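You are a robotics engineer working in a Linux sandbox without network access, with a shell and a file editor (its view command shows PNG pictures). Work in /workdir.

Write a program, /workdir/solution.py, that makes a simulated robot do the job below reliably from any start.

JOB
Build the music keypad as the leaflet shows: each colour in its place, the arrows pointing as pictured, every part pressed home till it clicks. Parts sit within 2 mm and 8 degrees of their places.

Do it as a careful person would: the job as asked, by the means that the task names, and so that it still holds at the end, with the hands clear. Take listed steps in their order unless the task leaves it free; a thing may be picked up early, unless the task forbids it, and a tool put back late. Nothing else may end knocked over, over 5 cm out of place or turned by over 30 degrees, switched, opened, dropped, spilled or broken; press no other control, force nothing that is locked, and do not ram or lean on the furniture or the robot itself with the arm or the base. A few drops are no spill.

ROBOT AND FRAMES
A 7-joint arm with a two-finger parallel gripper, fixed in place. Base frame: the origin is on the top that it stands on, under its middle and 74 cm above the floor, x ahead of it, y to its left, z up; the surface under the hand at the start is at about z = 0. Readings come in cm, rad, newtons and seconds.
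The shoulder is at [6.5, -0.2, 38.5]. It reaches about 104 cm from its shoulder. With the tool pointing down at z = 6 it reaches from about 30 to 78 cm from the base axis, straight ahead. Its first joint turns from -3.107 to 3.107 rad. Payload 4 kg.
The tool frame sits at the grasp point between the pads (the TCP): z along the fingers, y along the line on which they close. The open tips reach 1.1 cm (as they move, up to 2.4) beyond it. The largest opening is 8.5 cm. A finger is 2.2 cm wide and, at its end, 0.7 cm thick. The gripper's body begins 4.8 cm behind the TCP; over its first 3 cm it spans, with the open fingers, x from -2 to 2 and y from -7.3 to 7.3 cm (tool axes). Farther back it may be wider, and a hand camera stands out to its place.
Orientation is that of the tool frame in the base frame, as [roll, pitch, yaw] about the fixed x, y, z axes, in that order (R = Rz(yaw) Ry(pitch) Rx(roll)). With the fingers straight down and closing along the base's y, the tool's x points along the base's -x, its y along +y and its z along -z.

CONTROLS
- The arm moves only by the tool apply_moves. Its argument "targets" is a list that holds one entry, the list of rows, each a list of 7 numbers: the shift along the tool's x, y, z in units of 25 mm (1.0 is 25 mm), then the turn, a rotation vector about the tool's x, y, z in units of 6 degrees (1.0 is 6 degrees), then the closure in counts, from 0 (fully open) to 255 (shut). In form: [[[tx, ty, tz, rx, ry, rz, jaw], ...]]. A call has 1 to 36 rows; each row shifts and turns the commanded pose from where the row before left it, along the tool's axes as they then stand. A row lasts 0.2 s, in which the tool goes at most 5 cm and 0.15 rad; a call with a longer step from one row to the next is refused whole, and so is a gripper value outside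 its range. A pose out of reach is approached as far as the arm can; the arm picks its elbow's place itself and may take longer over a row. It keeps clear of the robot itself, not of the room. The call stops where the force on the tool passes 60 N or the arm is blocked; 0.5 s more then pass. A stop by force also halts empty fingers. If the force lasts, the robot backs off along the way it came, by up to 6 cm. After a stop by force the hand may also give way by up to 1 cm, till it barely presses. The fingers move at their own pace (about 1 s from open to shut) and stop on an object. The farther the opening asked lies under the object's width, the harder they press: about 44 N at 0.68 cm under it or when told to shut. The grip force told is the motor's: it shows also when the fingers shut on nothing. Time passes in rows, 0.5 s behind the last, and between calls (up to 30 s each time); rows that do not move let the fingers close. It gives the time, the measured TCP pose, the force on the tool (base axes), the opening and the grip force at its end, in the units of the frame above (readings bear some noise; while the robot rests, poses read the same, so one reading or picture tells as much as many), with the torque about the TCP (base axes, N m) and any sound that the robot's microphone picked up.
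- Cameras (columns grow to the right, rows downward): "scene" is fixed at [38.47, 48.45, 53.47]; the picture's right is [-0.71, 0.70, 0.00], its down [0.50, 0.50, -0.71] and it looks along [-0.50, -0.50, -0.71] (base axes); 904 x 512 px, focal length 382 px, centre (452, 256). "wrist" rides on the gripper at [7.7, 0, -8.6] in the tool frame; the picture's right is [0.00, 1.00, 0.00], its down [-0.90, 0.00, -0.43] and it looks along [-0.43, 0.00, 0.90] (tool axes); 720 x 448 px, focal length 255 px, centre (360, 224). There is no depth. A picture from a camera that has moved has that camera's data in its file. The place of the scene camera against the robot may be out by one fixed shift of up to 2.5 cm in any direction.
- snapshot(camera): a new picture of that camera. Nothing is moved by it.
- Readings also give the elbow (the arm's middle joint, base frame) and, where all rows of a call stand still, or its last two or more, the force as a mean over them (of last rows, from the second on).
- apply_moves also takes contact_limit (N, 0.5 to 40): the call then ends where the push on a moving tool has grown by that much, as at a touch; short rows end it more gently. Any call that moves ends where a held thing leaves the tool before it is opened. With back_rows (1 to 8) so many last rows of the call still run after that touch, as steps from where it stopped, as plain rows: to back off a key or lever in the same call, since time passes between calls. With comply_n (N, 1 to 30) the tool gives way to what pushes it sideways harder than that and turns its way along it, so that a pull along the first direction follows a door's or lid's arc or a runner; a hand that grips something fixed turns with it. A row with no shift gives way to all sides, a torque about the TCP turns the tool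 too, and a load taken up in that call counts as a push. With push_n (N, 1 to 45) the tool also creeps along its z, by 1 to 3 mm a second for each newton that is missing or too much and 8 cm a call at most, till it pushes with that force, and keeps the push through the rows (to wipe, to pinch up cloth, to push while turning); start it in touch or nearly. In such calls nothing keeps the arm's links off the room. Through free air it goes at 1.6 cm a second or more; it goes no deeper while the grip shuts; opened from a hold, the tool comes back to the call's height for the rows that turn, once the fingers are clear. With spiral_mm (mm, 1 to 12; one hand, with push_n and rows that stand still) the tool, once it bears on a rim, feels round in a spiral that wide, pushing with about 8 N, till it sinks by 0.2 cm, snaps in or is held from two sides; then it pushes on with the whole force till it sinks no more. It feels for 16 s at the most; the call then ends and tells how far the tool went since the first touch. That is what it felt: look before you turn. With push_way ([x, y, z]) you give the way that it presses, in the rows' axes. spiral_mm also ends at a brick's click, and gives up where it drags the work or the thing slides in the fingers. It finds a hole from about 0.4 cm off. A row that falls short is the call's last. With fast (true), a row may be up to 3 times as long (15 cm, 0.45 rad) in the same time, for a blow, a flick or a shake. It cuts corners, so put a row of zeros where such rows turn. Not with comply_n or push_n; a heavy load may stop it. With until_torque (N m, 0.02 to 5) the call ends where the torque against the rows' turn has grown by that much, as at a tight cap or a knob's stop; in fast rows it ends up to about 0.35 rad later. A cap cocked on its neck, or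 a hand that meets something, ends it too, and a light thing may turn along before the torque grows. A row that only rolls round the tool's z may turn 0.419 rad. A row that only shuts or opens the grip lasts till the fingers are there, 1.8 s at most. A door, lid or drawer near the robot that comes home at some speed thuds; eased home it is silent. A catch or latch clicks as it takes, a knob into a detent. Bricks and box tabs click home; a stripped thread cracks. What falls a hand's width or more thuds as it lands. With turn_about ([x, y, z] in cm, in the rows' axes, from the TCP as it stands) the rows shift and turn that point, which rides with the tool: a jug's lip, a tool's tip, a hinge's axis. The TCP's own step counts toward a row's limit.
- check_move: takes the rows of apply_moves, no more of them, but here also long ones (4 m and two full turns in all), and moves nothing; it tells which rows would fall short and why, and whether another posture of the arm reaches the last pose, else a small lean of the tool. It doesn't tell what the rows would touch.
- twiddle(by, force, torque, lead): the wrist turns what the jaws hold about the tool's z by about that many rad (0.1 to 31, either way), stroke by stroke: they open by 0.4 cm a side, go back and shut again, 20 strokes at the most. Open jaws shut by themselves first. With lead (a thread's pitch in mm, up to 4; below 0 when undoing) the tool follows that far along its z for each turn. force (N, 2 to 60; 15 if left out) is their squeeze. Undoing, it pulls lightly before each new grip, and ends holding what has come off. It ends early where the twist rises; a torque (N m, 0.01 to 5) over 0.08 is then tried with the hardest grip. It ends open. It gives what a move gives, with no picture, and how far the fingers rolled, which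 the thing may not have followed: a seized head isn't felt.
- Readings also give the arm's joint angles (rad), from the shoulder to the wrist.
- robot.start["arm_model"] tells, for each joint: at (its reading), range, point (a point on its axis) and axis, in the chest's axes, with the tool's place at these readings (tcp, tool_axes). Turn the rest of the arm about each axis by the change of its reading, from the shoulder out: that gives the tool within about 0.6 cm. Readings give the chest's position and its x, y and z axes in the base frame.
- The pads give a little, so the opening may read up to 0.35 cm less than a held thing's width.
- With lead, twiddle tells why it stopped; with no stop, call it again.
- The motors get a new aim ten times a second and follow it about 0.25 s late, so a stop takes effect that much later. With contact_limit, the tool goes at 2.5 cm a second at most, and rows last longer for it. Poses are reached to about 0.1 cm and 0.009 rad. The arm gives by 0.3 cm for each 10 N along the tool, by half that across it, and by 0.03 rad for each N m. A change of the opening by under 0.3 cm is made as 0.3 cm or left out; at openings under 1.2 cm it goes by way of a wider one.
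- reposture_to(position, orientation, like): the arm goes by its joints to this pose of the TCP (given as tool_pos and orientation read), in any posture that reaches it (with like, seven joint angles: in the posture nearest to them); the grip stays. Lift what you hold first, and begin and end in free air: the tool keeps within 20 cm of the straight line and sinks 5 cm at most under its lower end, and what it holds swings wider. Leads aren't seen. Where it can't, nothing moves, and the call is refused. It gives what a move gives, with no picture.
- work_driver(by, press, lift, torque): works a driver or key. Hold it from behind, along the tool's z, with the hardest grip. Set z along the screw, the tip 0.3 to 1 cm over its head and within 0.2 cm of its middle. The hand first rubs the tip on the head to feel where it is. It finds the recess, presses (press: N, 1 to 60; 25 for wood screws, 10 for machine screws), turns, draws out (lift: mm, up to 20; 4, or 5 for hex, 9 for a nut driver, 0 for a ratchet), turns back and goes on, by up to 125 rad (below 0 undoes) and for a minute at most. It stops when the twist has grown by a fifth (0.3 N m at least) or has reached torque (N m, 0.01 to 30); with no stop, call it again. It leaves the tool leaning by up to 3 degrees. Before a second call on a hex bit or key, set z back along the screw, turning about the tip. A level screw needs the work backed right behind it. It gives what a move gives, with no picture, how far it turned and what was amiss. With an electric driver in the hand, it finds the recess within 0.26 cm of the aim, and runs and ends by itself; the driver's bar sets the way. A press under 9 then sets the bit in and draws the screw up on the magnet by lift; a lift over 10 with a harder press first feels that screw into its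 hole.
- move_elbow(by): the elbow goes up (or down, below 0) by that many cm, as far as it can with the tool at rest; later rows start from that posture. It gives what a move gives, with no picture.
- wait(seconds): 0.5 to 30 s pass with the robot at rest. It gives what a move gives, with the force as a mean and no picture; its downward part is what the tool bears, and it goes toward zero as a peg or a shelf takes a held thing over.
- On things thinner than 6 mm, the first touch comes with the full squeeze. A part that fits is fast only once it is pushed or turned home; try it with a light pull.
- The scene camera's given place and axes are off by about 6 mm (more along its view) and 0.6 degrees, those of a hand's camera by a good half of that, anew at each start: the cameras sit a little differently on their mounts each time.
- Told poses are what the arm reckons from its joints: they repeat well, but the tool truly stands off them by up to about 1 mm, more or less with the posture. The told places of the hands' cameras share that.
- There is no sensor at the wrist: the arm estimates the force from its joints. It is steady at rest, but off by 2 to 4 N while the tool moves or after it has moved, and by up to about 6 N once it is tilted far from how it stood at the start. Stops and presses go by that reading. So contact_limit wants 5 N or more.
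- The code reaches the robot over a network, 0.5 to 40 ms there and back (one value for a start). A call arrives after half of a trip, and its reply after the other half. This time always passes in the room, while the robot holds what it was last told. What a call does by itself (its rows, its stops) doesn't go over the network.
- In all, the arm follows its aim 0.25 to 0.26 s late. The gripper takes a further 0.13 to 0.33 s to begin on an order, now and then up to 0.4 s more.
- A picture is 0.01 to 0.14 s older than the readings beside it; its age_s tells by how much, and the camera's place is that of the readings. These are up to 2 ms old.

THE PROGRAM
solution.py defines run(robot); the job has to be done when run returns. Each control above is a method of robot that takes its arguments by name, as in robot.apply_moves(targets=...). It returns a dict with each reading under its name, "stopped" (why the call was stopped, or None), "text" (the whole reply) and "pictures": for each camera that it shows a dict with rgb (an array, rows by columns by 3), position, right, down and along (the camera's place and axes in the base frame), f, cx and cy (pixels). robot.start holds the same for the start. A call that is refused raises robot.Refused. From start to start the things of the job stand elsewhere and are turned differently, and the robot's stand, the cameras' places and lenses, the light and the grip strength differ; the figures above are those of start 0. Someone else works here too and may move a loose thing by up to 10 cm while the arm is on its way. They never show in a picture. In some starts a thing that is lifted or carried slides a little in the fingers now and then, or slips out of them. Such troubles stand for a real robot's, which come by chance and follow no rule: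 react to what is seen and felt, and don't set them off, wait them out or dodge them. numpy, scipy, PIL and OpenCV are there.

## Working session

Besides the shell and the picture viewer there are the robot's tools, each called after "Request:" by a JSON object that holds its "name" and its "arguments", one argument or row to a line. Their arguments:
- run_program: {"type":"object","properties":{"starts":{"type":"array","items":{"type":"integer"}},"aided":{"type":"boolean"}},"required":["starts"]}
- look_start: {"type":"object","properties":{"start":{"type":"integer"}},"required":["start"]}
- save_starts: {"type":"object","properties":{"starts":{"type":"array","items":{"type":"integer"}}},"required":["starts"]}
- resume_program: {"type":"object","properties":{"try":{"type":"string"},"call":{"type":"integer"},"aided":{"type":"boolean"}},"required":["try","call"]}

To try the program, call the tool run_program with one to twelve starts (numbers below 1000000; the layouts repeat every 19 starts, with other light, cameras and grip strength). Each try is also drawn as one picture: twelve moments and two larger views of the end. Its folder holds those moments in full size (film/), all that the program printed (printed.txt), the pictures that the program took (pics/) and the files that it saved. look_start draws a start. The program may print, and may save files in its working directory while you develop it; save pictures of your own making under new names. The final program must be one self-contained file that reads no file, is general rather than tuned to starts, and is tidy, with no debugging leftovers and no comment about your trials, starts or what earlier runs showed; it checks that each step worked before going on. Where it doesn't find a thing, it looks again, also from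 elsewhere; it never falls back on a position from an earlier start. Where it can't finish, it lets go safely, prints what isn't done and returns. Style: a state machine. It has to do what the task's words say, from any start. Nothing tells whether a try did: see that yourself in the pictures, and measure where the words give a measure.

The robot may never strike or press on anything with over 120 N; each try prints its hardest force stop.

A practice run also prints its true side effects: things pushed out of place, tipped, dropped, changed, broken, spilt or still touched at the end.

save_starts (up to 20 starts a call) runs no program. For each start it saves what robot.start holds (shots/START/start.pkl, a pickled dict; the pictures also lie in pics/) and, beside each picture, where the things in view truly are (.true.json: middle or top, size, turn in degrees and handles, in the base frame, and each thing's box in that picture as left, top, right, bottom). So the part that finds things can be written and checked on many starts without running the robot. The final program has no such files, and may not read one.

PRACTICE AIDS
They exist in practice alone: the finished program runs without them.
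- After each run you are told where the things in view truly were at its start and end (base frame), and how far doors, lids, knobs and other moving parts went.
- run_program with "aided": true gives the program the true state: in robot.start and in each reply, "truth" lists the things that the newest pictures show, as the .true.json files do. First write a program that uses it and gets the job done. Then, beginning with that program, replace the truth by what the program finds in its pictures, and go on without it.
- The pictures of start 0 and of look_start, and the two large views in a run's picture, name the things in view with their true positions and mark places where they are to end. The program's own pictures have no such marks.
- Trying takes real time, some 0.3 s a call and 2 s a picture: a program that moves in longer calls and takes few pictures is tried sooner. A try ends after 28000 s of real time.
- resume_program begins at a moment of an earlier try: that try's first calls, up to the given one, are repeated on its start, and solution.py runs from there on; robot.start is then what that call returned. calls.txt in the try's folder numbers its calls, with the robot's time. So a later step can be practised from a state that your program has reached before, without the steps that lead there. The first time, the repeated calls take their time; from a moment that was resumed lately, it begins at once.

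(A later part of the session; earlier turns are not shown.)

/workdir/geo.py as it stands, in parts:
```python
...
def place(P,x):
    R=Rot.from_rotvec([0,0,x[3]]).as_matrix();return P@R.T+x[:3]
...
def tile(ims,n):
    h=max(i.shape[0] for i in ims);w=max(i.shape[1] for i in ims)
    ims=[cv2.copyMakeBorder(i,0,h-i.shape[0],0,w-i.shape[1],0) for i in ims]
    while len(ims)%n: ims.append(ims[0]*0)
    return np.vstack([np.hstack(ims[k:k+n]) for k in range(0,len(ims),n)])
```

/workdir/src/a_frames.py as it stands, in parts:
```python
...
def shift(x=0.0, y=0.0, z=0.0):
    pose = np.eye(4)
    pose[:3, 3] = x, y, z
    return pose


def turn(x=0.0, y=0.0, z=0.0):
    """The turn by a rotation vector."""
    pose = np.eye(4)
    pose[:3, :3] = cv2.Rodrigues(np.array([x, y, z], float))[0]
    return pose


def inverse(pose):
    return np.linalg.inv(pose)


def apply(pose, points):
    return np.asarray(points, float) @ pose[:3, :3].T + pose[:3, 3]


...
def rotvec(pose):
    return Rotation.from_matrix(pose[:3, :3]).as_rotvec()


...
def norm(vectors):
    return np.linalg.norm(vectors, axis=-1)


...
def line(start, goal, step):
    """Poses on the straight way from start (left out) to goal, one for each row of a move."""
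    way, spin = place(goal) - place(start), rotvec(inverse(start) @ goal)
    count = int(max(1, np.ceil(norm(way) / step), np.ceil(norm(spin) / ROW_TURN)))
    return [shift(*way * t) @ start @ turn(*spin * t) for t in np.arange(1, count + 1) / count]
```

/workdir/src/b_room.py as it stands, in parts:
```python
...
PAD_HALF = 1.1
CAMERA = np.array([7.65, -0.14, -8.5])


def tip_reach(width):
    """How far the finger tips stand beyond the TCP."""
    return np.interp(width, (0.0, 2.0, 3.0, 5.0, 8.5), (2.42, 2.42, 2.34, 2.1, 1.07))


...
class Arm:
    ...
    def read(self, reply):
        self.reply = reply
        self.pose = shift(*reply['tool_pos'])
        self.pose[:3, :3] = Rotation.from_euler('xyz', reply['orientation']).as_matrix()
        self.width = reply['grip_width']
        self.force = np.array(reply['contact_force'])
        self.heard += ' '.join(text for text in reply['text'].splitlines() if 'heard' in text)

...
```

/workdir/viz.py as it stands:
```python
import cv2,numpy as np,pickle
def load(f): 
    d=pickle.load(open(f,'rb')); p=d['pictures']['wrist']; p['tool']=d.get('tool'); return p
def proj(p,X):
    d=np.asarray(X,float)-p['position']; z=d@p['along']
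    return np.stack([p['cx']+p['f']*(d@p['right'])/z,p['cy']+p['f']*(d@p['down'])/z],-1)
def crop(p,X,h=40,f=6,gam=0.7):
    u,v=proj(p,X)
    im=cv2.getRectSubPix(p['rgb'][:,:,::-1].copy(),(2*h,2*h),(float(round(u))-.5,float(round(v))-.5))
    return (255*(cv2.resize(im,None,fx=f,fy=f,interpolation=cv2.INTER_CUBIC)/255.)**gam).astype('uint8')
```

Request:
{"name": "run_program", "arguments": {
  "starts": [28,10,11,12,13,14,15,16,17,18],
  "aided": true
}}

```text
start 28: the program ran to its end; ended at 86 s after 64 calls; force stops 0; side effects: none; picture: runs/015_start28/film.png
truly, at the start (base frame, cm): keypad case middle [47.9, 38.9, 1.4], turned -68.0 degrees; blue key switch middle [51.9, 27.6, 0.9], turned -100.0 degrees; teal key cap middle [57.1, 18.2, 0.5], turned -178.0 degrees; red key switch middle [53.1, 17.0, 0.9], turned 117.0 degrees; yellow key switch middle [59.8, 32.8, 0.9], turned -78.0 degrees; pink key cap middle [61.4, 21.0, 0.5], turned 178.0 degrees; green key switch middle [48.4, 24.3, 0.9], turned -106.0 degrees; orange key cap middle [43.0, 27.2, 0.5], turned -110.0 degrees; volume knob middle [68.2, 17.9, 0.8], turned 43.0 degrees
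truly, at the end (base frame, cm): keypad case middle [47.9, 38.9, 1.4], turned -68.0 degrees; blue key switch middle [51.9, 27.6, 0.9], turned -100.0 degrees; teal key cap middle [57.1, 18.2, 0.5], turned -178.0 degrees; red key switch middle [53.1, 17.0, 0.9], turned 117.0 degrees; yellow key switch middle [59.8, 32.8, 0.9], turned -78.0 degrees; pink key cap middle [61.4, 21.0, 0.5], turned 178.0 degrees; green key switch middle [48.4, 24.3, 0.9], turned -106.0 degrees; orange key cap middle [43.0, 27.2, 0.5], turned -110.0 degrees; volume knob middle [68.2, 17.9, 0.8], turned 43.0 degrees; switch holder middle [35.0, 27.3, 0.4], turned 5.0 degrees; keypad leaflet middle [55.7, 60.5, 13.3], turned 9.0 degrees

start 10: the program ran to its end; ended at 80 s after 62 calls; force stops 0; side effects: none; picture: runs/015_start10/film.png
truly, at the start (base frame, cm): keypad case middle [44.7, 32.0, 1.4], turned -168.0 degrees; blue key switch middle [32.9, 21.3, 0.9], turned 151.0 degrees; teal key cap middle [41.9, 1.2, 0.5], turned 28.0 degrees; red key switch middle [37.1, 7.2, 0.9], turned 87.0 degrees; white key cap middle [47.1, 7.8, 0.5], turned -11.0 degrees; yellow key switch middle [57.9, 18.7, 0.9], turned 174.0 degrees; pink key cap middle [54.4, 28.0, 0.5], turned 39.0 degrees; green key switch middle [40.0, 16.6, 0.9], turned -166.0 degrees; orange key cap middle [24.6, 32.6, 0.5], turned 27.0 degrees; volume knob middle [63.6, 17.5, 0.8], turned -113.0 degrees; switch holder middle [22.1, 22.3, 0.4], turned -4.0 degrees; keypad leaflet middle [42.2, 50.0, 13.3], turned -8.0 degrees
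truly, at the end (base frame, cm): keypad case middle [44.7, 32.0, 1.4], turned -168.0 degrees; blue key switch middle [32.9, 21.3, 0.9], turned 151.0 degrees; teal key cap middle [41.9, 1.2, 0.5], turned 28.0 degrees; red key switch middle [37.1, 7.2, 0.9], turned 87.0 degrees; white key cap middle [47.1, 7.8, 0.5], turned -11.0 degrees; yellow key switch middle [57.9, 18.7, 0.9], turned 174.0 degrees; pink key cap middle [54.4, 33.4, 0.5], turned 33.0 degrees; green key switch middle [40.0, 16.6, 0.9], turned -166.0 degrees; orange key cap middle [24.6, 32.6, 0.5], turned 27.0 degrees; volume knob middle [63.6, 17.5, 0.8], turned -113.0 degrees; keypad leaflet middle [42.2, 50.0, 13.3], turned -8.0 degrees; switch holder middle [22.1, 22.3, 0.4], turned -4.0 degrees

start 11: the program ran to its end; ended at 81 s after 62 calls; force stops 0; side effects: none; picture: runs/015_start11/film.png
truly, at the start (base frame, cm): keypad case middle [23.1, 32.9, 1.4], turned 98.0 degrees; blue key switch middle [34.9, 13.9, 0.9], turned 48.0 degrees; teal key cap middle [30.2, 29.0, 0.5], turned -140.0 degrees; red key switch middle [30.4, 14.1, 0.9], turned 61.0 degrees; white key cap middle [34.5, 33.9, 0.5], turned 49.0 degrees; yellow key switch middle [23.4, 12.1, 0.9], turned -83.0 degrees; pink key cap middle [47.2, 15.6, 0.5], turned -177.0 degrees; green key switch middle [35.5, 19.8, 0.9], turned 13.0 degrees; orange key cap middle [53.9, 26.8, 0.5], turned -111.0 degrees; volume knob middle [38.3, 25.9, 0.8], turned -62.0 degrees; keypad leaflet middle [30.9, 54.1, 13.3], turned 6.0 degrees; switch holder middle [11.3, 25.4, 0.4], turned 0.0 degrees
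truly, at the end (base frame, cm): blue key switch middle [34.9, 13.9, 0.9], turned 48.0 degrees; teal key cap middle [30.2, 29.0, 0.5], turned -140.0 degrees; red key switch middle [30.4, 14.1, 0.9], turned 61.0 degrees; white key cap middle [34.5, 33.9, 0.5], turned 49.0 degrees; yellow key switch middle [23.4, 12.1, 0.9], turned -83.0 degrees; pink key cap middle [47.2, 15.6, 0.5], turned -177.0 degrees; green key switch middle [35.5, 19.8, 0.9], turned 13.0 degrees; orange key cap middle [53.9, 26.8, 0.5], turned -111.0 degrees; volume knob middle [38.3, 25.9, 0.8], turned -62.0 degrees; switch holder middle [11.3, 25.4, 0.4], turned 0.0 degrees; keypad leaflet middle [30.9, 54.1, 13.3], turned 6.0 degrees

start 12: the program ran to its end; ended at 86 s after 63 calls; force stops 0; side effects: none; picture: runs/015_start12/film.png
truly, at the start (base frame, cm): keypad case middle [33.8, 24.9, 1.4], turned 57.0 degrees; blue key switch middle [29.5, 12.7, 0.9], turned 179.0 degrees; teal key cap middle [52.4, 7.3, 0.5], turned 128.0 degrees; red key switch middle [19.7, -3.6, 0.9], turned 67.0 degrees; white key cap middle [44.6, -3.2, 0.5], turned 71.0 degrees; yellow key switch middle [27.5, 6.6, 0.9], turned -82.0 degrees; pink key cap middle [51.5, 23.0, 0.5], turned 108.0 degrees; green key switch middle [25.7, 12.5, 0.9], turned 133.0 degrees; orange key cap middle [46.4, 6.3, 0.5], turned -2.0 degrees; volume knob middle [33.8, 9.8, 0.8], turned -150.0 degrees
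truly, at the end (base frame, cm): keypad case middle [33.8, 24.9, 1.4], turned 57.0 degrees; blue key switch middle [29.5, 12.7, 0.9], turned 179.0 degrees; teal key cap middle [52.4, 7.3, 0.5], turned 128.0 degrees; red key switch middle [24.8, -1.4, 0.8], turned 99.0 degrees; white key cap middle [44.6, -3.2, 0.5], turned 71.0 degrees; yellow key switch middle [27.5, 6.6, 0.9], turned -82.0 degrees; pink key cap middle [51.5, 23.0, 0.5], turned 108.0 degrees; green key switch middle [25.7, 12.5, 0.9], turned 133.0 degrees; orange key cap middle [46.4, 6.3, 0.5], turned -2.0 degrees; volume knob middle [33.8, 9.8, 0.8], turned -150.0 degrees; switch holder middle [13.9, 14.4, 0.4], turned -6.0 degrees; keypad leaflet middle [34.4, 43.9, 13.3], turned -5.0 degrees

start 13: the program ran to its end; ended at 80 s after 63 calls; force stops 0; side effects: none; picture: runs/015_start13/film.png
truly, at the start (base frame, cm): keypad case middle [39.6, 34.5, 1.4], turned -116.0 degrees; blue key switch middle [46.4, 27.8, 0.9], turned 98.0 degrees; teal key cap middle [47.1, 13.4, 0.5], turned 59.0 degrees; red key switch middle [44.5, 20.2, 0.9], turned 3.0 degrees; white key cap middle [49.8, 30.3, 0.5], turned 38.0 degrees; yellow key switch middle [53.0, 23.8, 0.9], turned -97.0 degrees; pink key cap middle [54.0, 35.9, 0.5], turned -88.0 degrees; green key switch middle [66.6, 34.8, 0.9], turned -15.0 degrees; orange key cap middle [60.4, 50.9, 0.5], turned -118.0 degrees; volume knob middle [50.7, 49.8, 0.8], turned 36.0 degrees; switch holder middle [34.4, 18.0, 0.4], turned 49.0 degrees
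truly, at the end (base frame, cm): keypad case middle [39.6, 34.5, 1.4], turned -116.0 degrees; blue key switch middle [46.4, 27.8, 0.9], turned 98.0 degrees; teal key cap middle [47.1, 13.4, 0.5], turned 59.0 degrees; red key switch middle [44.5, 20.2, 0.9], turned 3.0 degrees; white key cap middle [49.8, 30.3, 0.5], turned 38.0 degrees; yellow key switch middle [53.0, 23.8, 0.9], turned -97.0 degrees; pink key cap middle [54.0, 35.9, 0.5], turned -88.0 degrees; green key switch middle [66.6, 34.8, 0.9], turned -15.0 degrees; volume knob middle [50.7, 49.8, 0.8], turned 36.0 degrees; switch holder middle [34.4, 18.0, 0.4], turned 49.0 degrees; keypad leaflet middle [22.2, 47.8, 13.3], turned 60.0 degrees

start 14: the program ran to its end; ended at 79 s after 62 calls; force stops 0; side effects: none; picture: runs/015_start14/film.png
truly, at the start (base frame, cm): keypad case middle [18.3, -33.5, 1.4], turned -67.0 degrees; blue key switch middle [28.7, -22.6, 0.9], turned 91.0 degrees; teal key cap middle [16.7, -48.7, 0.5], turned 23.0 degrees; red key switch middle [27.4, -31.8, 0.9], turned -96.0 degrees; white key cap middle [6.8, -26.0, 0.5], turned 71.0 degrees; yellow key switch middle [25.4, -40.9, 0.9], turned -23.0 degrees; pink key cap middle [19.4, -52.8, 0.5], turned -7.0 degrees; green key switch middle [-2.0, -40.7, 0.9], turned -5.0 degrees; orange key cap middle [8.2, -38.0, 0.5], turned 78.0 degrees; volume knob middle [10.2, -59.7, 0.8], turned 137.0 degrees
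truly, at the end (base frame, cm): keypad case middle [18.3, -33.5, 1.4], turned -67.0 degrees; blue key switch middle [28.7, -22.6, 0.9], turned 91.0 degrees; teal key cap middle [16.7, -48.7, 0.5], turned 23.0 degrees; red key switch middle [27.4, -31.8, 0.9], turned -96.0 degrees; white key cap middle [6.8, -26.0, 0.5], turned 71.0 degrees; yellow key switch middle [25.4, -40.9, 0.9], turned -23.0 degrees; pink key cap middle [19.4, -52.8, 0.5], turned -7.0 degrees; green key switch middle [-2.0, -40.7, 0.9], turned -5.0 degrees; orange key cap middle [8.2, -38.0, 0.5], turned 78.0 degrees; volume knob middle [10.2, -59.7, 0.8], turned 137.0 degrees; keypad leaflet middle [45.4, -30.0, 13.3], turned -104.0 degrees; switch holder middle [18.7, -15.5, 0.4], turned -91.0 degrees

start 15: the program ran to its end; ended at 80 s after 62 calls; force stops 0; side effects: none; picture: runs/015_start15/film.png
truly, at the start (base frame, cm): keypad case middle [28.4, -48.0, 1.4], turned -117.0 degrees; blue key switch middle [36.6, -12.9, 0.9], turned -9.0 degrees; teal key cap middle [29.4, -21.8, 0.5], turned 131.0 degrees; red key switch middle [18.6, -25.9, 0.9], turned -46.0 degrees; white key cap middle [31.1, -1.7, 0.5], turned -103.0 degrees; yellow key switch middle [28.6, -28.2, 0.9], turned 171.0 degrees; pink key cap middle [18.6, -21.0, 0.5], turned 7.0 degrees; green key switch middle [19.8, -16.9, 0.9], turned 162.0 degrees; orange key cap middle [17.2, -45.5, 0.5], turned 176.0 degrees; volume knob middle [38.4, -24.5, 0.8], turned 36.0 degrees; keypad leaflet middle [54.9, -23.9, 13.3], turned -93.0 degrees
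truly, at the end (base frame, cm): keypad case middle [28.4, -48.0, 1.4], turned -117.0 degrees; blue key switch middle [36.6, -12.9, 0.9], turned -9.0 degrees; teal key cap middle [29.4, -21.8, 0.5], turned 131.0 degrees; red key switch middle [18.6, -25.9, 0.9], turned -46.0 degrees; white key cap middle [31.1, -1.7, 0.5], turned -103.0 degrees; yellow key switch middle [28.6, -28.2, 0.9], turned 171.0 degrees; pink key cap middle [18.6, -21.0, 0.5], turned 7.0 degrees; green key switch middle [19.8, -16.9, 0.9], turned 162.0 degrees; orange key cap middle [17.2, -45.5, 0.5], turned 176.0 degrees; volume knob middle [38.4, -24.5, 0.8], turned 36.0 degrees; switch holder middle [24.2, -6.2, 0.4], turned -85.0 degrees; keypad leaflet middle [54.9, -23.9, 13.3], turned -93.0 degrees

start 16: the program ran to its end; ended at 83 s after 62 calls; force stops 0; side effects: none; picture: runs/015_start16/film.png
truly, at the start (base frame, cm): keypad case middle [34.9, 14.5, 1.4], turned 51.0 degrees; blue key switch middle [2.0, 23.4, 0.9], turned 19.0 degrees; teal key cap middle [48.0, 13.4, 0.5], turned 74.0 degrees; red key switch middle [43.2, 28.4, 0.9], turned 31.0 degrees; white key cap middle [50.4, 25.4, 0.5], turned 139.0 degrees; yellow key switch middle [45.5, 23.6, 0.9], turned -1.0 degrees; pink key cap middle [59.0, 26.5, 0.5], turned 122.0 degrees; green key switch middle [22.2, 34.0, 0.9], turned -51.0 degrees; orange key cap middle [52.6, 19.4, 0.5], turned 39.0 degrees; volume knob middle [30.6, 24.2, 0.8], turned 128.0 degrees; keypad leaflet middle [21.4, 52.6, 13.3], turned 9.0 degrees; switch holder middle [15.3, 22.7, 0.4], turned 3.0 degrees
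truly, at the end (base frame, cm): keypad case middle [34.9, 14.5, 1.4], turned 51.0 degrees; blue key switch middle [2.0, 23.4, 0.9], turned 19.0 degrees; teal key cap middle [48.0, 13.4, 0.5], turned 74.0 degrees; red key switch middle [43.2, 28.4, 0.9], turned 31.0 degrees; white key cap middle [50.4, 25.4, 0.5], turned 139.0 degrees; yellow key switch middle [45.5, 23.6, 0.9], turned -1.0 degrees; pink key cap middle [59.0, 26.5, 0.5], turned 122.0 degrees; green key switch middle [22.2, 34.0, 0.9], turned -51.0 degrees; orange key cap middle [52.6, 19.4, 0.5], turned 39.0 degrees; volume knob middle [30.6, 24.2, 0.8], turned 128.0 degrees; switch holder middle [15.3, 22.7, 0.4], turned 3.0 degrees; keypad leaflet middle [21.4, 52.6, 13.3], turned 9.0 degrees

start 17: the program ran to its end; ended at 92 s after 63 calls; force stops 0; side effects: none; picture: runs/015_start17/film.png
truly, at the start (base frame, cm): keypad case middle [56.5, 45.5, 1.4], turned 120.0 degrees; blue key switch middle [30.5, 47.0, 0.9], turned 9.0 degrees; teal key cap middle [41.0, 32.5, 0.5], turned -173.0 degrees; red key switch middle [49.1, 36.4, 0.9], turned 145.0 degrees; white key cap middle [60.4, 14.1, 0.5], turned 166.0 degrees; yellow key switch middle [48.5, 30.7, 0.9], turned -93.0 degrees; pink key cap middle [72.7, 24.4, 0.5], turned -166.0 degrees; green key switch middle [59.1, 20.6, 0.9], turned 37.0 degrees; orange key cap middle [44.7, 42.1, 0.5], turned -37.0 degrees; volume knob middle [58.4, 30.7, 0.8], turned 124.0 degrees; switch holder middle [31.7, 32.0, 0.4], turned 2.0 degrees
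truly, at the end (base frame, cm): keypad case middle [56.5, 45.5, 1.4], turned 120.0 degrees; blue key switch middle [30.5, 47.0, 0.9], turned 9.0 degrees; teal key cap middle [41.0, 32.5, 0.5], turned -173.0 degrees; red key switch middle [49.1, 36.4, 0.9], turned 145.0 degrees; white key cap middle [60.4, 14.1, 0.5], turned 166.0 degrees; yellow key switch middle [48.5, 30.7, 0.9], turned -93.0 degrees; pink key cap middle [72.7, 24.4, 0.5], turned -166.0 degrees; green key switch middle [59.1, 20.6, 0.9], turned 37.0 degrees; orange key cap middle [44.7, 42.1, 0.5], turned -37.0 degrees; volume knob middle [58.4, 30.7, 0.8], turned 124.0 degrees; switch holder middle [31.7, 32.0, 0.4], turned 2.0 degrees; keypad leaflet middle [49.2, 64.4, 13.3], turned 4.0 degrees

start 18: the program ran to its end; ended at 84 s after 62 calls; force stops 0; side effects: none; picture: runs/015_start18/film.png
truly, at the start (base frame, cm): keypad case middle [32.8, 31.6, 1.4], turned 12.0 degrees; blue key switch middle [17.8, 26.2, 0.9], turned 164.0 degrees; teal key cap middle [18.1, 22.7, 0.5], turned 90.0 degrees; red key switch middle [32.9, 23.4, 0.9], turned -94.0 degrees; white key cap middle [31.3, 10.3, 0.5], turned -161.0 degrees; yellow key switch middle [16.2, 13.1, 0.9], turned 22.0 degrees; pink key cap middle [56.8, 30.1, 0.5], turned -134.0 degrees; green key switch middle [30.2, 5.2, 0.9], turned -17.0 degrees; orange key cap middle [23.2, 31.8, 0.5], turned -52.0 degrees; volume knob middle [31.1, 16.5, 0.8], turned -14.0 degrees; keypad leaflet middle [26.9, 52.6, 13.3], turned -4.0 degrees; switch holder middle [8.7, 22.3, 0.4], turned 6.0 degrees
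truly, at the end (base frame, cm): keypad case middle [32.8, 31.6, 1.4], turned 12.0 degrees; blue key switch middle [17.8, 26.2, 0.9], turned 164.0 degrees; teal key cap middle [18.1, 22.7, 0.5], turned 90.0 degrees; red key switch middle [32.9, 23.4, 0.9], turned -94.0 degrees; white key cap middle [31.3, 10.3, 0.5], turned -161.0 degrees; yellow key switch middle [16.2, 13.1, 0.9], turned 22.0 degrees; pink key cap middle [56.8, 30.1, 0.5], turned -134.0 degrees; green key switch middle [30.2, 5.2, 0.9], turned -17.0 degrees; volume knob middle [31.1, 16.5, 0.8], turned -14.0 degrees; switch holder middle [8.7, 22.3, 0.4], turned 6.0 degrees; keypad leaflet middle [26.9, 52.6, 13.3], turned -4.0 degrees
```

View /workdir/v/a.png

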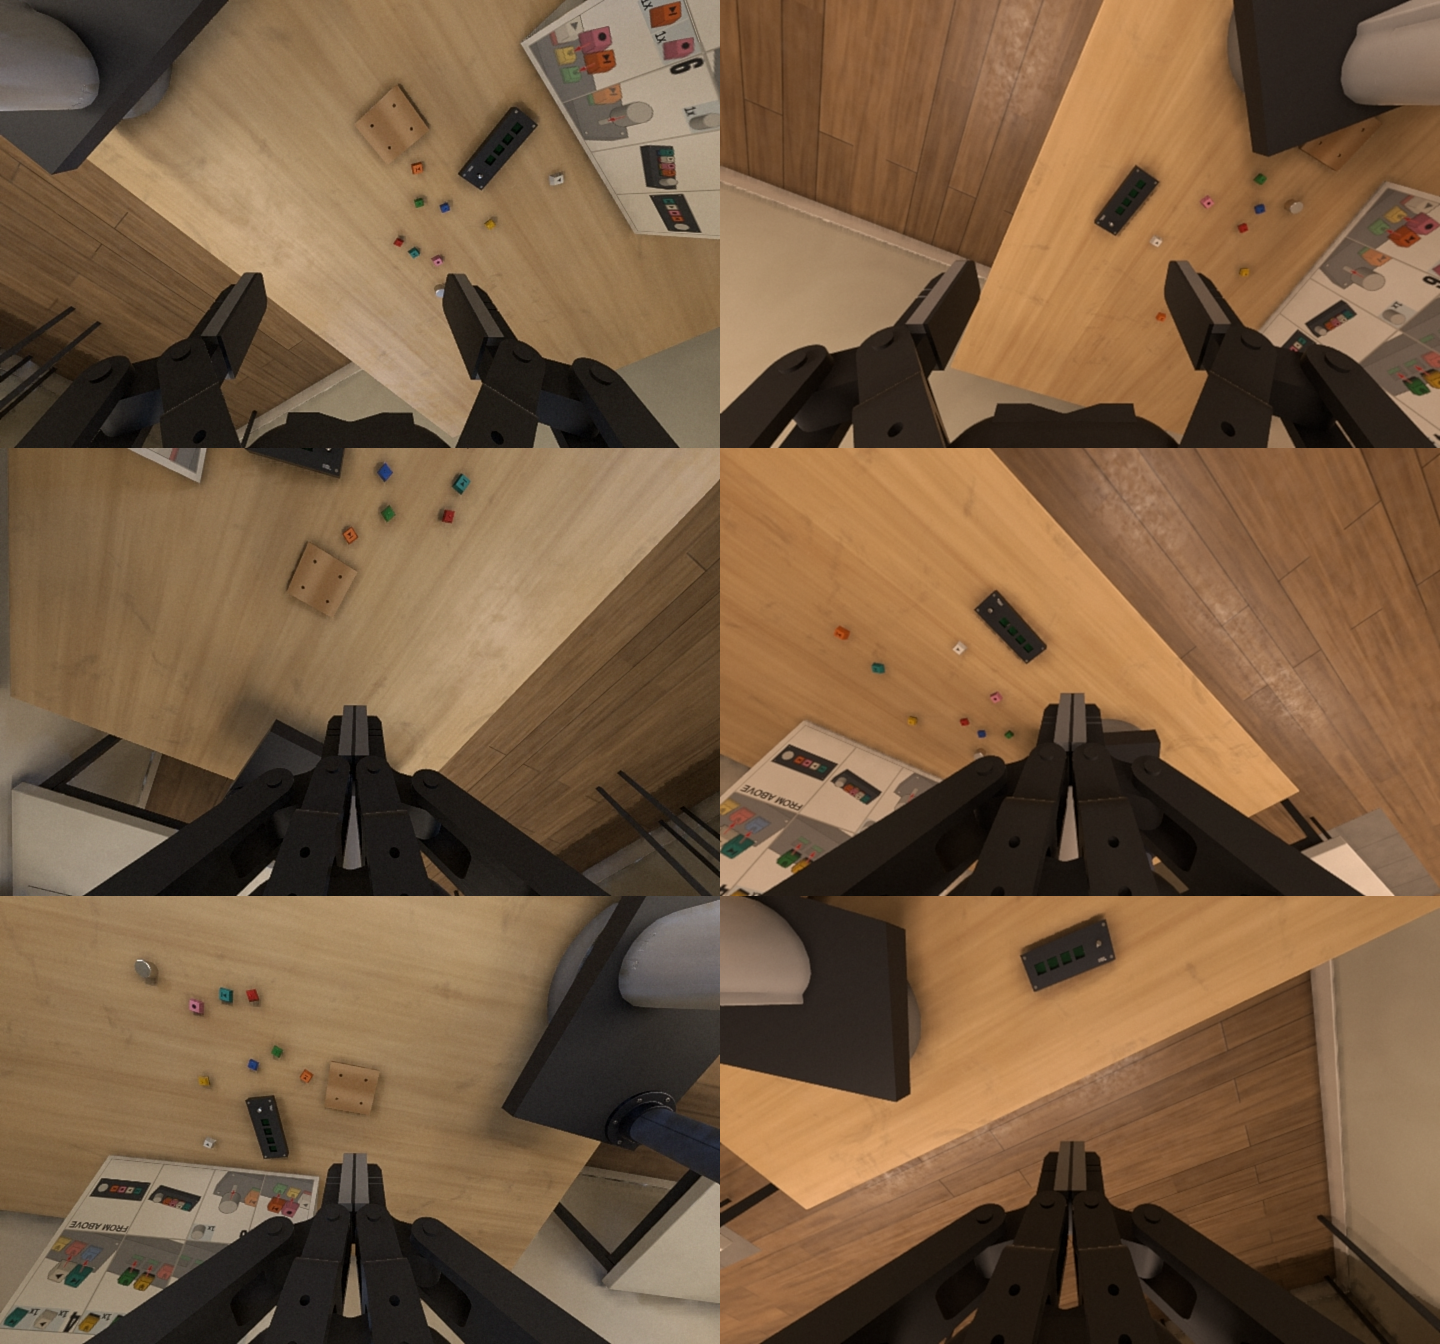

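```bash
cd /workdir && cat > data.py <<'E'
import pickle,glob,numpy as np,cv2,sys,types
from geo import tile
np.set_printoptions(suppress=True,linewidth=170,precision=3)
def build(*parts):
    m=types.ModuleType('S');sys.modules['S']=m
    exec(compile(''.join(open(f).read() for f in sorted(glob.glob('/workdir/src/[a-z]_*.py'))),'S','exec'),m.__dict__);return m
def logs(pat='runs/01[45]_start*/log.pkl'):
    for f in sorted(glob.glob('/workdir/'+pat),key=lambda f:int(f.split('start')[1].split('/')[0])):
        yield int(f.split('start')[1].split('/')[0]),pickle.load(open(f,'rb'))
def show(im,k=1,g=0.7,inter=cv2.INTER_CUBIC):
    return (255*(np.clip(cv2.resize(np.ascontiguousarray(im[:,:,::-1],'float32'),None,fx=k,fy=k,interpolation=inter),0,255)/255)**g).astype('uint8')
E
cat > src/c_view.py <<'E'

# ---------------------------------------------------------------------------------- pictures

WOOD = np.array([143.0, 113.0, 77.0])   # the table's colour in white light


class View:
    """A wrist picture with the camera's pose."""

    def __init__(self, picture, mount, width):
        self.rgb = picture['rgb'].astype(np.float32)
        self.focal = picture['f']
        self.centre = np.array([picture['cx'], picture['cy']]) - 0.5
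        self.told = shift(*picture['position'])
        axes = np.array([picture['right'], picture['down'], picture['along']]).T
        self.told[:3, :3] = Rotation.from_matrix(axes).as_matrix()
        self.tool = self.told @ inverse(TOLD_MOUNT)
        self.width = width
        self.set_mount(mount)

    def set_mount(self, mount):
        """Takes the correction from the camera's told pose to its true one."""
        self.camera = self.told @ mount
        self.eye = place(self.camera)

    def project(self, points):
        local = (np.asarray(points) - self.eye) @ self.camera[:3, :3]
        return local[..., :2] / np.maximum(local[..., 2:], 1e-3) * self.focal + self.centre

    def sample(self, image, pixels):
        """The image's values at an array of pixels; zero outside it."""
        grid = np.clip(pixels, -1e4, 1e4).astype(np.float32)
        grid = grid.reshape(len(grid), -1, 2)
        values = cv2.remap(image, grid, None, cv2.INTER_LINEAR)
        return values.reshape(pixels.shape[:-1] + image.shape[2:])

    def free(self, margin):
        """1 where the picture is not filled by the hand, with a margin in pixels."""
        tip, half = tip_reach(self.width), self.width / 2
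        pad = [(PAD_HALF, y, z) for y in (half, half + 0.75) for z in (tip, tip - 3.8)]
        finger = [(1.4, half + 0.8, tip - 2.0), (1.4, half + 3.2, tip - 4.6), (1.4, 7.0, -7.0),
                  (2.0, half + 0.4, tip - 3.4), (2.0, 1.0, -7.0)]
        mask = np.ones(self.rgb.shape[:2], np.uint8)
        for corners, side in itertools.product((pad, finger), (-1, 1)):
            solid = np.vstack([np.multiply(corners, (x, side, 1)) for x in (-1, 1)])
            outline = np.clip(self.project(apply(self.tool, solid)), -3000, 3000)
            cv2.fillConvexPoly(mask, cv2.convexHull(outline.round().astype(np.int32)), 0)
        mask[int(0.87 * len(mask)):] = 0
        return cv2.erode(mask, np.ones((2 * margin + 1,) * 2, np.uint8)).astype(np.float32)

E
python3 - <<'E'
s=open('src/b_room.py').read()
s=s.replace("CAMERA = np.array([7.65, -0.14, -8.5])\n","TOLD_MOUNT = shift(7.65, -0.143, -8.515) @ turn(y=-0.4443) @ turn(z=np.pi / 2)\n")
open('src/b_room.py','w').write(s)
E
cat > e1.py <<'E'
from data import *
S=build()
E=[];ims=[];mos=[]
for n,L in logs():
    for e in L:
        v=S.View(e['pic'],np.eye(4),e['width']);d=S.inverse(e['tool'])@v.told
        E.append(np.r_[S.place(d),S.rotvec(S.inverse(S.TOLD_MOUNT)@d)])
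    l=L[-1]['truth'].get('keypad leaflet')
    if n in(3,8):
        for e in(L[0],L[1],L[7]):
            v=S.View(e['pic'],np.eye(4),e['width']);ims.append(show(v.rgb*(0.6+0.4*v.free(0))[...,None]+(1-v.free(0))[...,None]*[60,0,0],0.6,0.5))
    if l and n in(0,1,5,8,13,14,15,17):
        T=S.shift(*l['centre'][:2])@S.turn(z=np.radians(l['yaw']))
        x,y=np.meshgrid(np.arange(-90,90,.55),np.arange(30,-90,-.55));P=S.apply(T,np.dstack([x,y,0*x]))
        A=0;W=0
        for e in L[:5]:
            v=S.View(e['pic'],np.eye(4),e['width']);u=v.project(P);w=v.sample(v.free(10),u)/S.norm(P-v.eye)**8*1e12;A=A+v.sample(v.rgb,u)*w[...,None];W=W+w
        im=show(A/(W[...,None]+1e-9));cv2.drawMarker(im,(164,55),(0,0,255));mos.append(im)
print(np.mean(E,0).round(4).tolist(),np.std(E,0))
a=tile(ims,3);b=tile(mos,4)
cv2.imwrite('v/a.png',np.vstack([a,b[:,:a.shape[1]]]))
E
python3 e1.py
```

```text
[7.6463, -0.1454, -8.5114, -0.0006, -0.0, 0.0002] [0.016 0.016 0.016 0.001 0.001 0.001]
```

View /workdir/v/a.png

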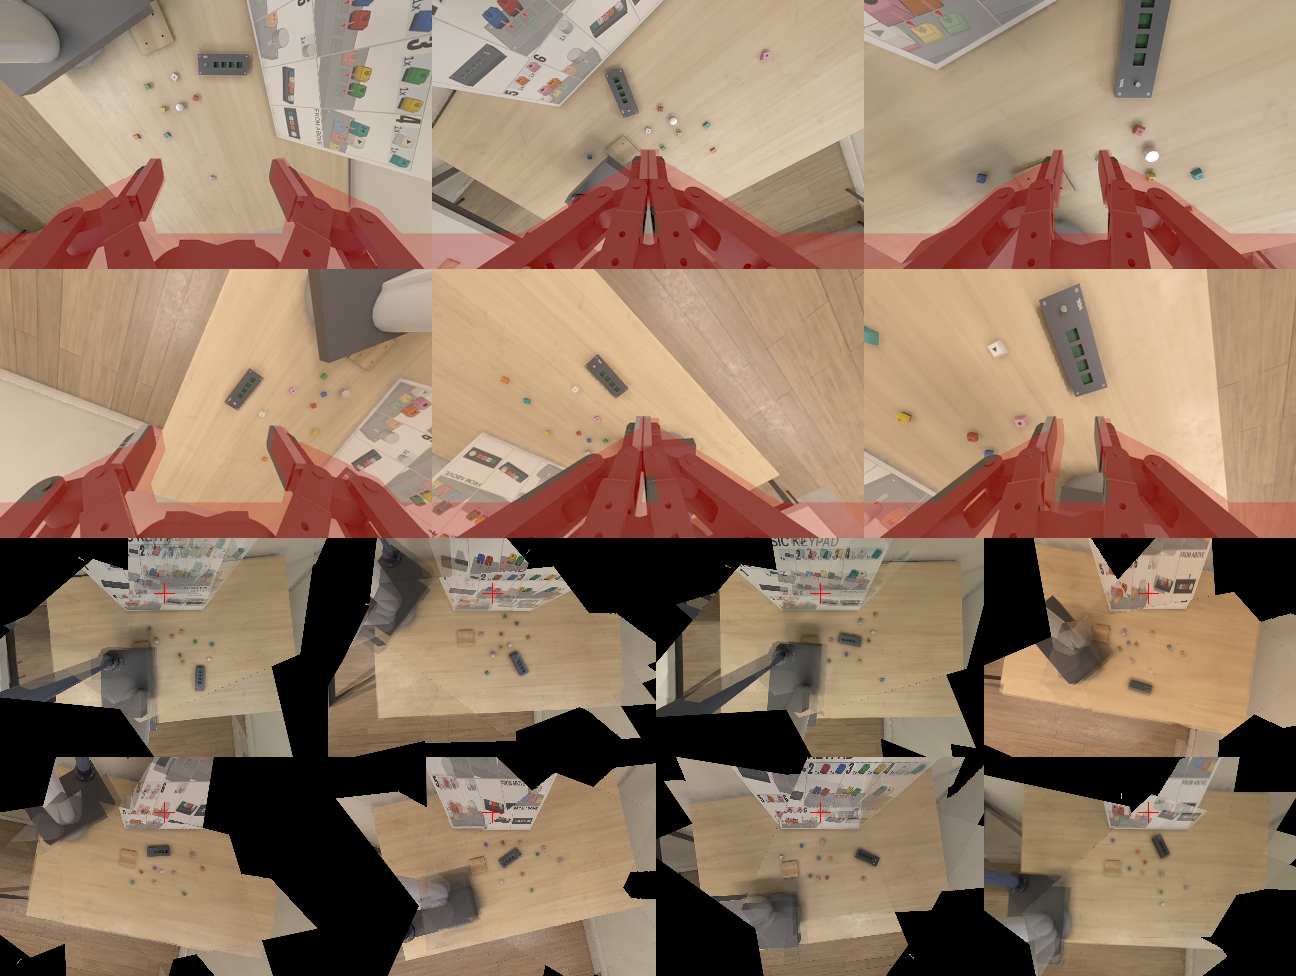

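```bash
cd /workdir && sed -i 's/shift(7.65, -0.143, -8.515) @ turn(y=-0.4443)/shift(7.646, -0.145, -8.511) @ turn(y=-0.4437)/' src/b_room.py && cat > e2.py <<'E'
from data import *
S=build()
names=['blue key switch','red key switch','yellow key switch','green key switch','teal key cap','white key cap','pink key cap','orange key cap','volume knob']
cols=[(255,80,0),(0,0,255),(0,200,220),(0,150,0),(200,200,0),(255,255,255),(200,120,255),(0,120,255),(130,130,130)]
im=np.full((760,1400,3),40,'uint8');D={n:[] for n in names}
for n,L in logs():
    for e in L:
        v=S.View(e['pic'],np.eye(4),e['width']);fr=v.free(20)
        for nm,c in zip(names,cols):
            t=e['truth'].get(nm)
            if not t: continue
            X=np.array(t['centre']);d=S.norm(X-v.eye)
            if d>60 or not v.sample(fr,v.project(X[None]))[0] or np.hypot(X[0],X[1])<26: continue
            x,y=np.meshgrid(*[np.arange(-3,3.01,.15)]*2);u=v.project(X+np.dstack([x,y,0*x+.2]))
            if v.sample(fr*0+1,u).min()<1: continue
            I=v.sample(v.rgb,u);bg=np.median(I[np.hypot(x,y)>2.3],0);N=np.log(I/bg*S.WOOD+8)-np.log(S.WOOD+8)
            F=np.dstack([N[...,0]-N[...,1],N[...,2]-N[...,1],N.mean(2)]).astype('float32')
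            m=np.hypot(F[...,0],F[...,1]);b=cv2.blur(m,(9,9))*(np.hypot(x,y)<1);i,j=np.unravel_index(b.argmax(),b.shape)
            if b.max()<0.08: continue
            px=F[i-3:i+4,j-3:j+4].reshape(-1,3);px=px[px[:,2]>=np.percentile(px[:,2],40)];f=np.median(px,0);D[nm].append(f)
            cv2.circle(im,(int(380+f[0]*280),int(380-f[1]*280)),2,c,-1 if d>30 else 1)
            cv2.circle(im,(int(800+np.hypot(*f[:2])*400),int(250-f[2]*300)),2,c,-1 if d>30 else 1)
cv2.drawMarker(im,(380,380),(0,255,0))
for n in names: print(n,len(D[n]),np.percentile(D[n],[2,50,98],axis=0).T.round(2).tolist())
cv2.imwrite('v/a.png',im)
# leaflet mosaic
ims=[]
for n,L in logs():
    l=L[-1]['truth'].get('keypad leaflet')
    if n not in(4,8,12,7) : continue
    T=S.shift(*l['centre'][:2])@S.turn(z=np.radians(l['yaw']))@S.shift(y=-9.65)@S.turn(x=np.radians(63))
    x,y=np.meshgrid(np.arange(-24,24,1/14),np.arange(32,-2,-1/14));P=S.apply(T,np.dstack([x,y,0*x]))
    best=max(L[:6],key=lambda e:(lambda v:(v.sample(v.free(10),v.project(P[::10,::10])).mean()*min(1,((v.eye-S.place(T))@T[:3,2])/25)))(S.View(e['pic'],np.eye(4),e['width'])))
    v=S.View(best['pic'],np.eye(4),best['width']);a=show(v.sample(v.rgb,v.project(P)))
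    for k in range(-20,21,5): cv2.putText(a,str(k),((k+24)*14-6,470),0,.4,(0,0,255));cv2.line(a,((k+24)*14,440),((k+24)*14,455),(0,0,255))
    for k in range(0,31,5): cv2.putText(a,str(k),(2,(32-k)*14+4),0,.4,(0,0,255));cv2.line(a,(30,(32-k)*14),(45,(32-k)*14),(0,0,255))
    ims.append(a)
cv2.imwrite('v/b.png',tile(ims,2))
E
python3 e2.py
```

```text
blue key switch 169 [[-0.69, -0.54, -0.23], [0.48, 0.86, 0.94], [-0.68, -0.51, -0.15]]
red key switch 222 [[0.26, 0.82, 0.99], [0.07, 0.18, 0.26], [-0.88, -0.68, -0.18]]
yellow key switch 204 [[0.01, 0.04, 0.13], [-1.28, -0.9, -0.2], [-0.87, -0.32, -0.06]]
green key switch 152 [[-0.88, -0.72, -0.33], [-0.35, -0.26, 0.02], [-0.92, -0.6, -0.19]]
teal key cap 189 [[-1.03, -0.82, -0.6], [0.15, 0.29, 0.32], [-1.11, -0.36, -0.28]]
white key cap 216 [[-0.18, -0.15, -0.1], [0.17, 0.25, 0.3], [0.2, 0.33, 0.44]]
pink key cap 180 [[0.19, 0.25, 0.32], [0.31, 0.44, 0.48], [-0.34, 0.08, 0.19]]
orange key cap 183 [[0.32, 0.41, 0.52], [-0.64, -0.38, -0.14], [-1.16, -0.33, -0.2]]
volume knob 192 [[-0.29, -0.16, -0.1], [0.16, 0.25, 0.43], [-0.3, 0.13, 0.83]]
```

View /workdir/v/a.png

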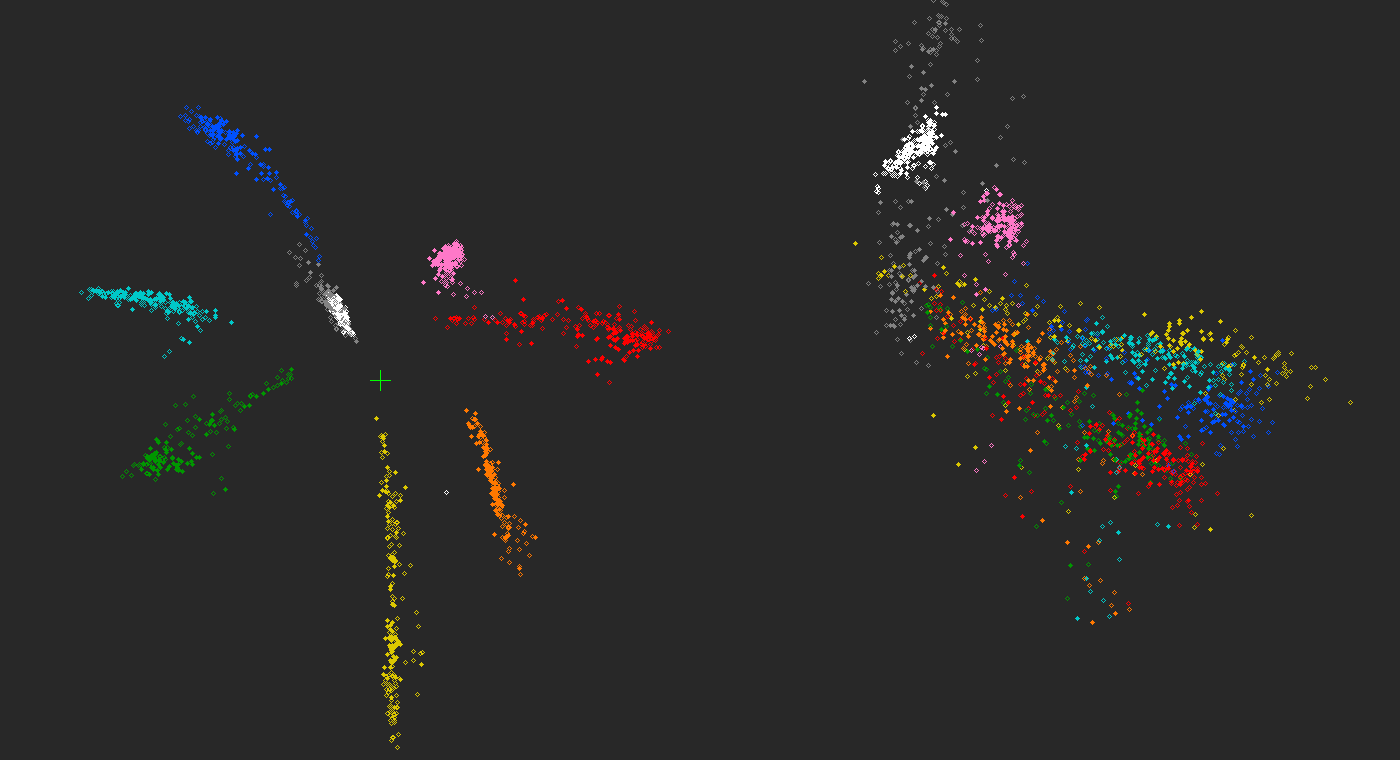

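View /workdir/v/b.png

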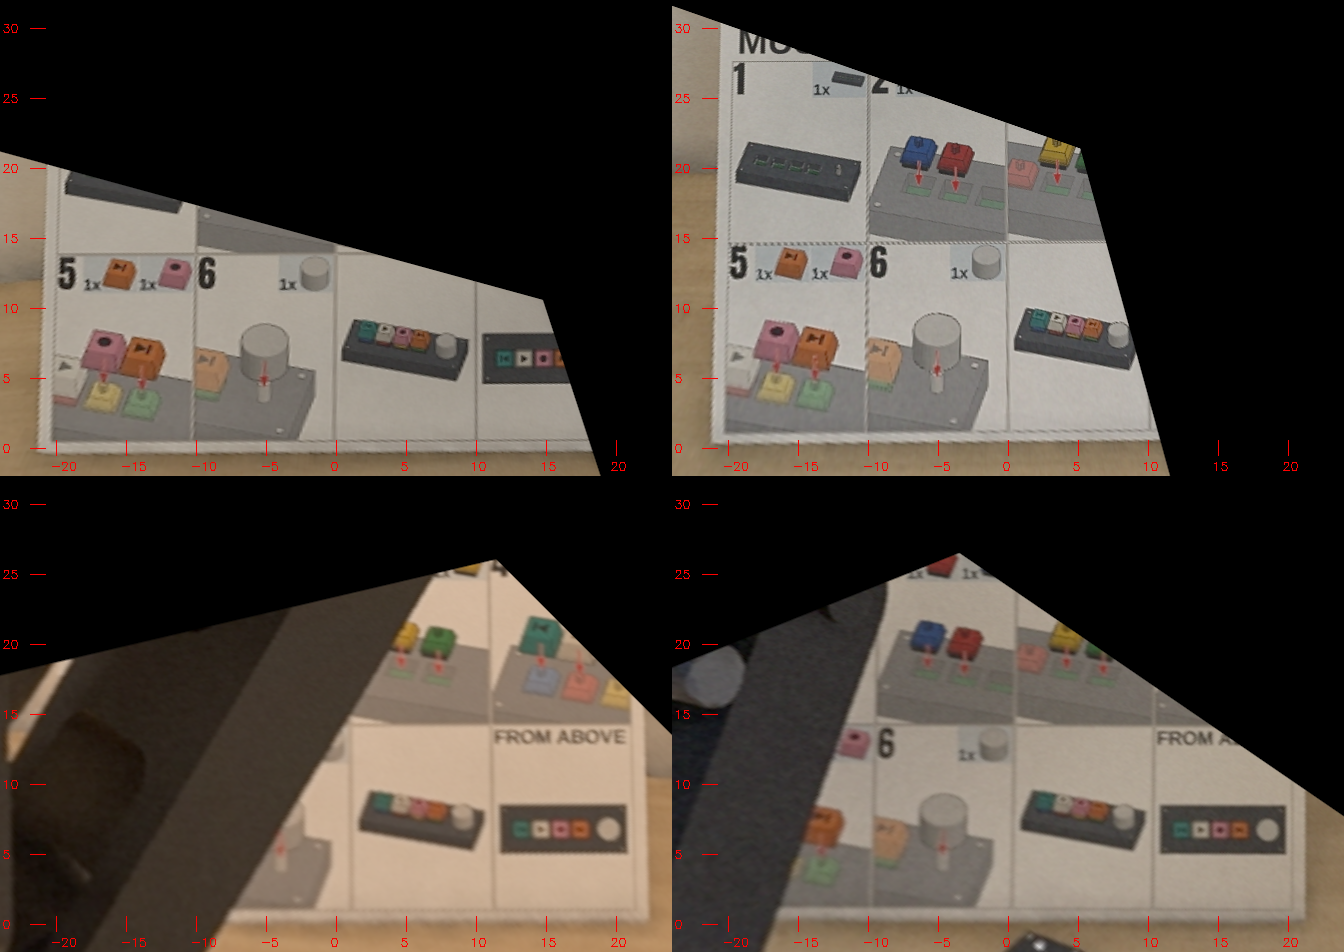

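```bash
cd /workdir && cat > e3.py <<'E'
from data import *
S=build()
names=['blue key switch','red key switch','yellow key switch','green key switch','teal key cap','white key cap','pink key cap','orange key cap','volume knob']
rows={n:[] for n in names};k=0
for n,L in logs():
    k+=1
    P=[e for e in L if e['tag']=='part']
    for i,e in enumerate(P):
        t=e['truth'][e['name']]
        if t['tilt']: print(n,t)
        if (i+k+(n==12))%2==0:
            v=S.View(e['pic'],np.eye(4),e['width']);u=v.project(np.array(t['centre']))
            rows[e['name']].append(show(cv2.getRectSubPix(v.rgb,(54,54),tuple(map(float,u))),1.6,0.8))
cv2.imwrite('v/a.png',tile(sum([(r+[r[0]*0]*19)[:19] for r in rows.values()],[]),19))
E
python3 e3.py
```

```text
12 {'name': 'red key switch', 'centre': [24.8, -1.4, 0.8], 'size': [1.6, 1.6, 1.8], 'yaw': 99.0, 'tilt': 76, 'foot_top_z': [-0.2, 1.8]}
```

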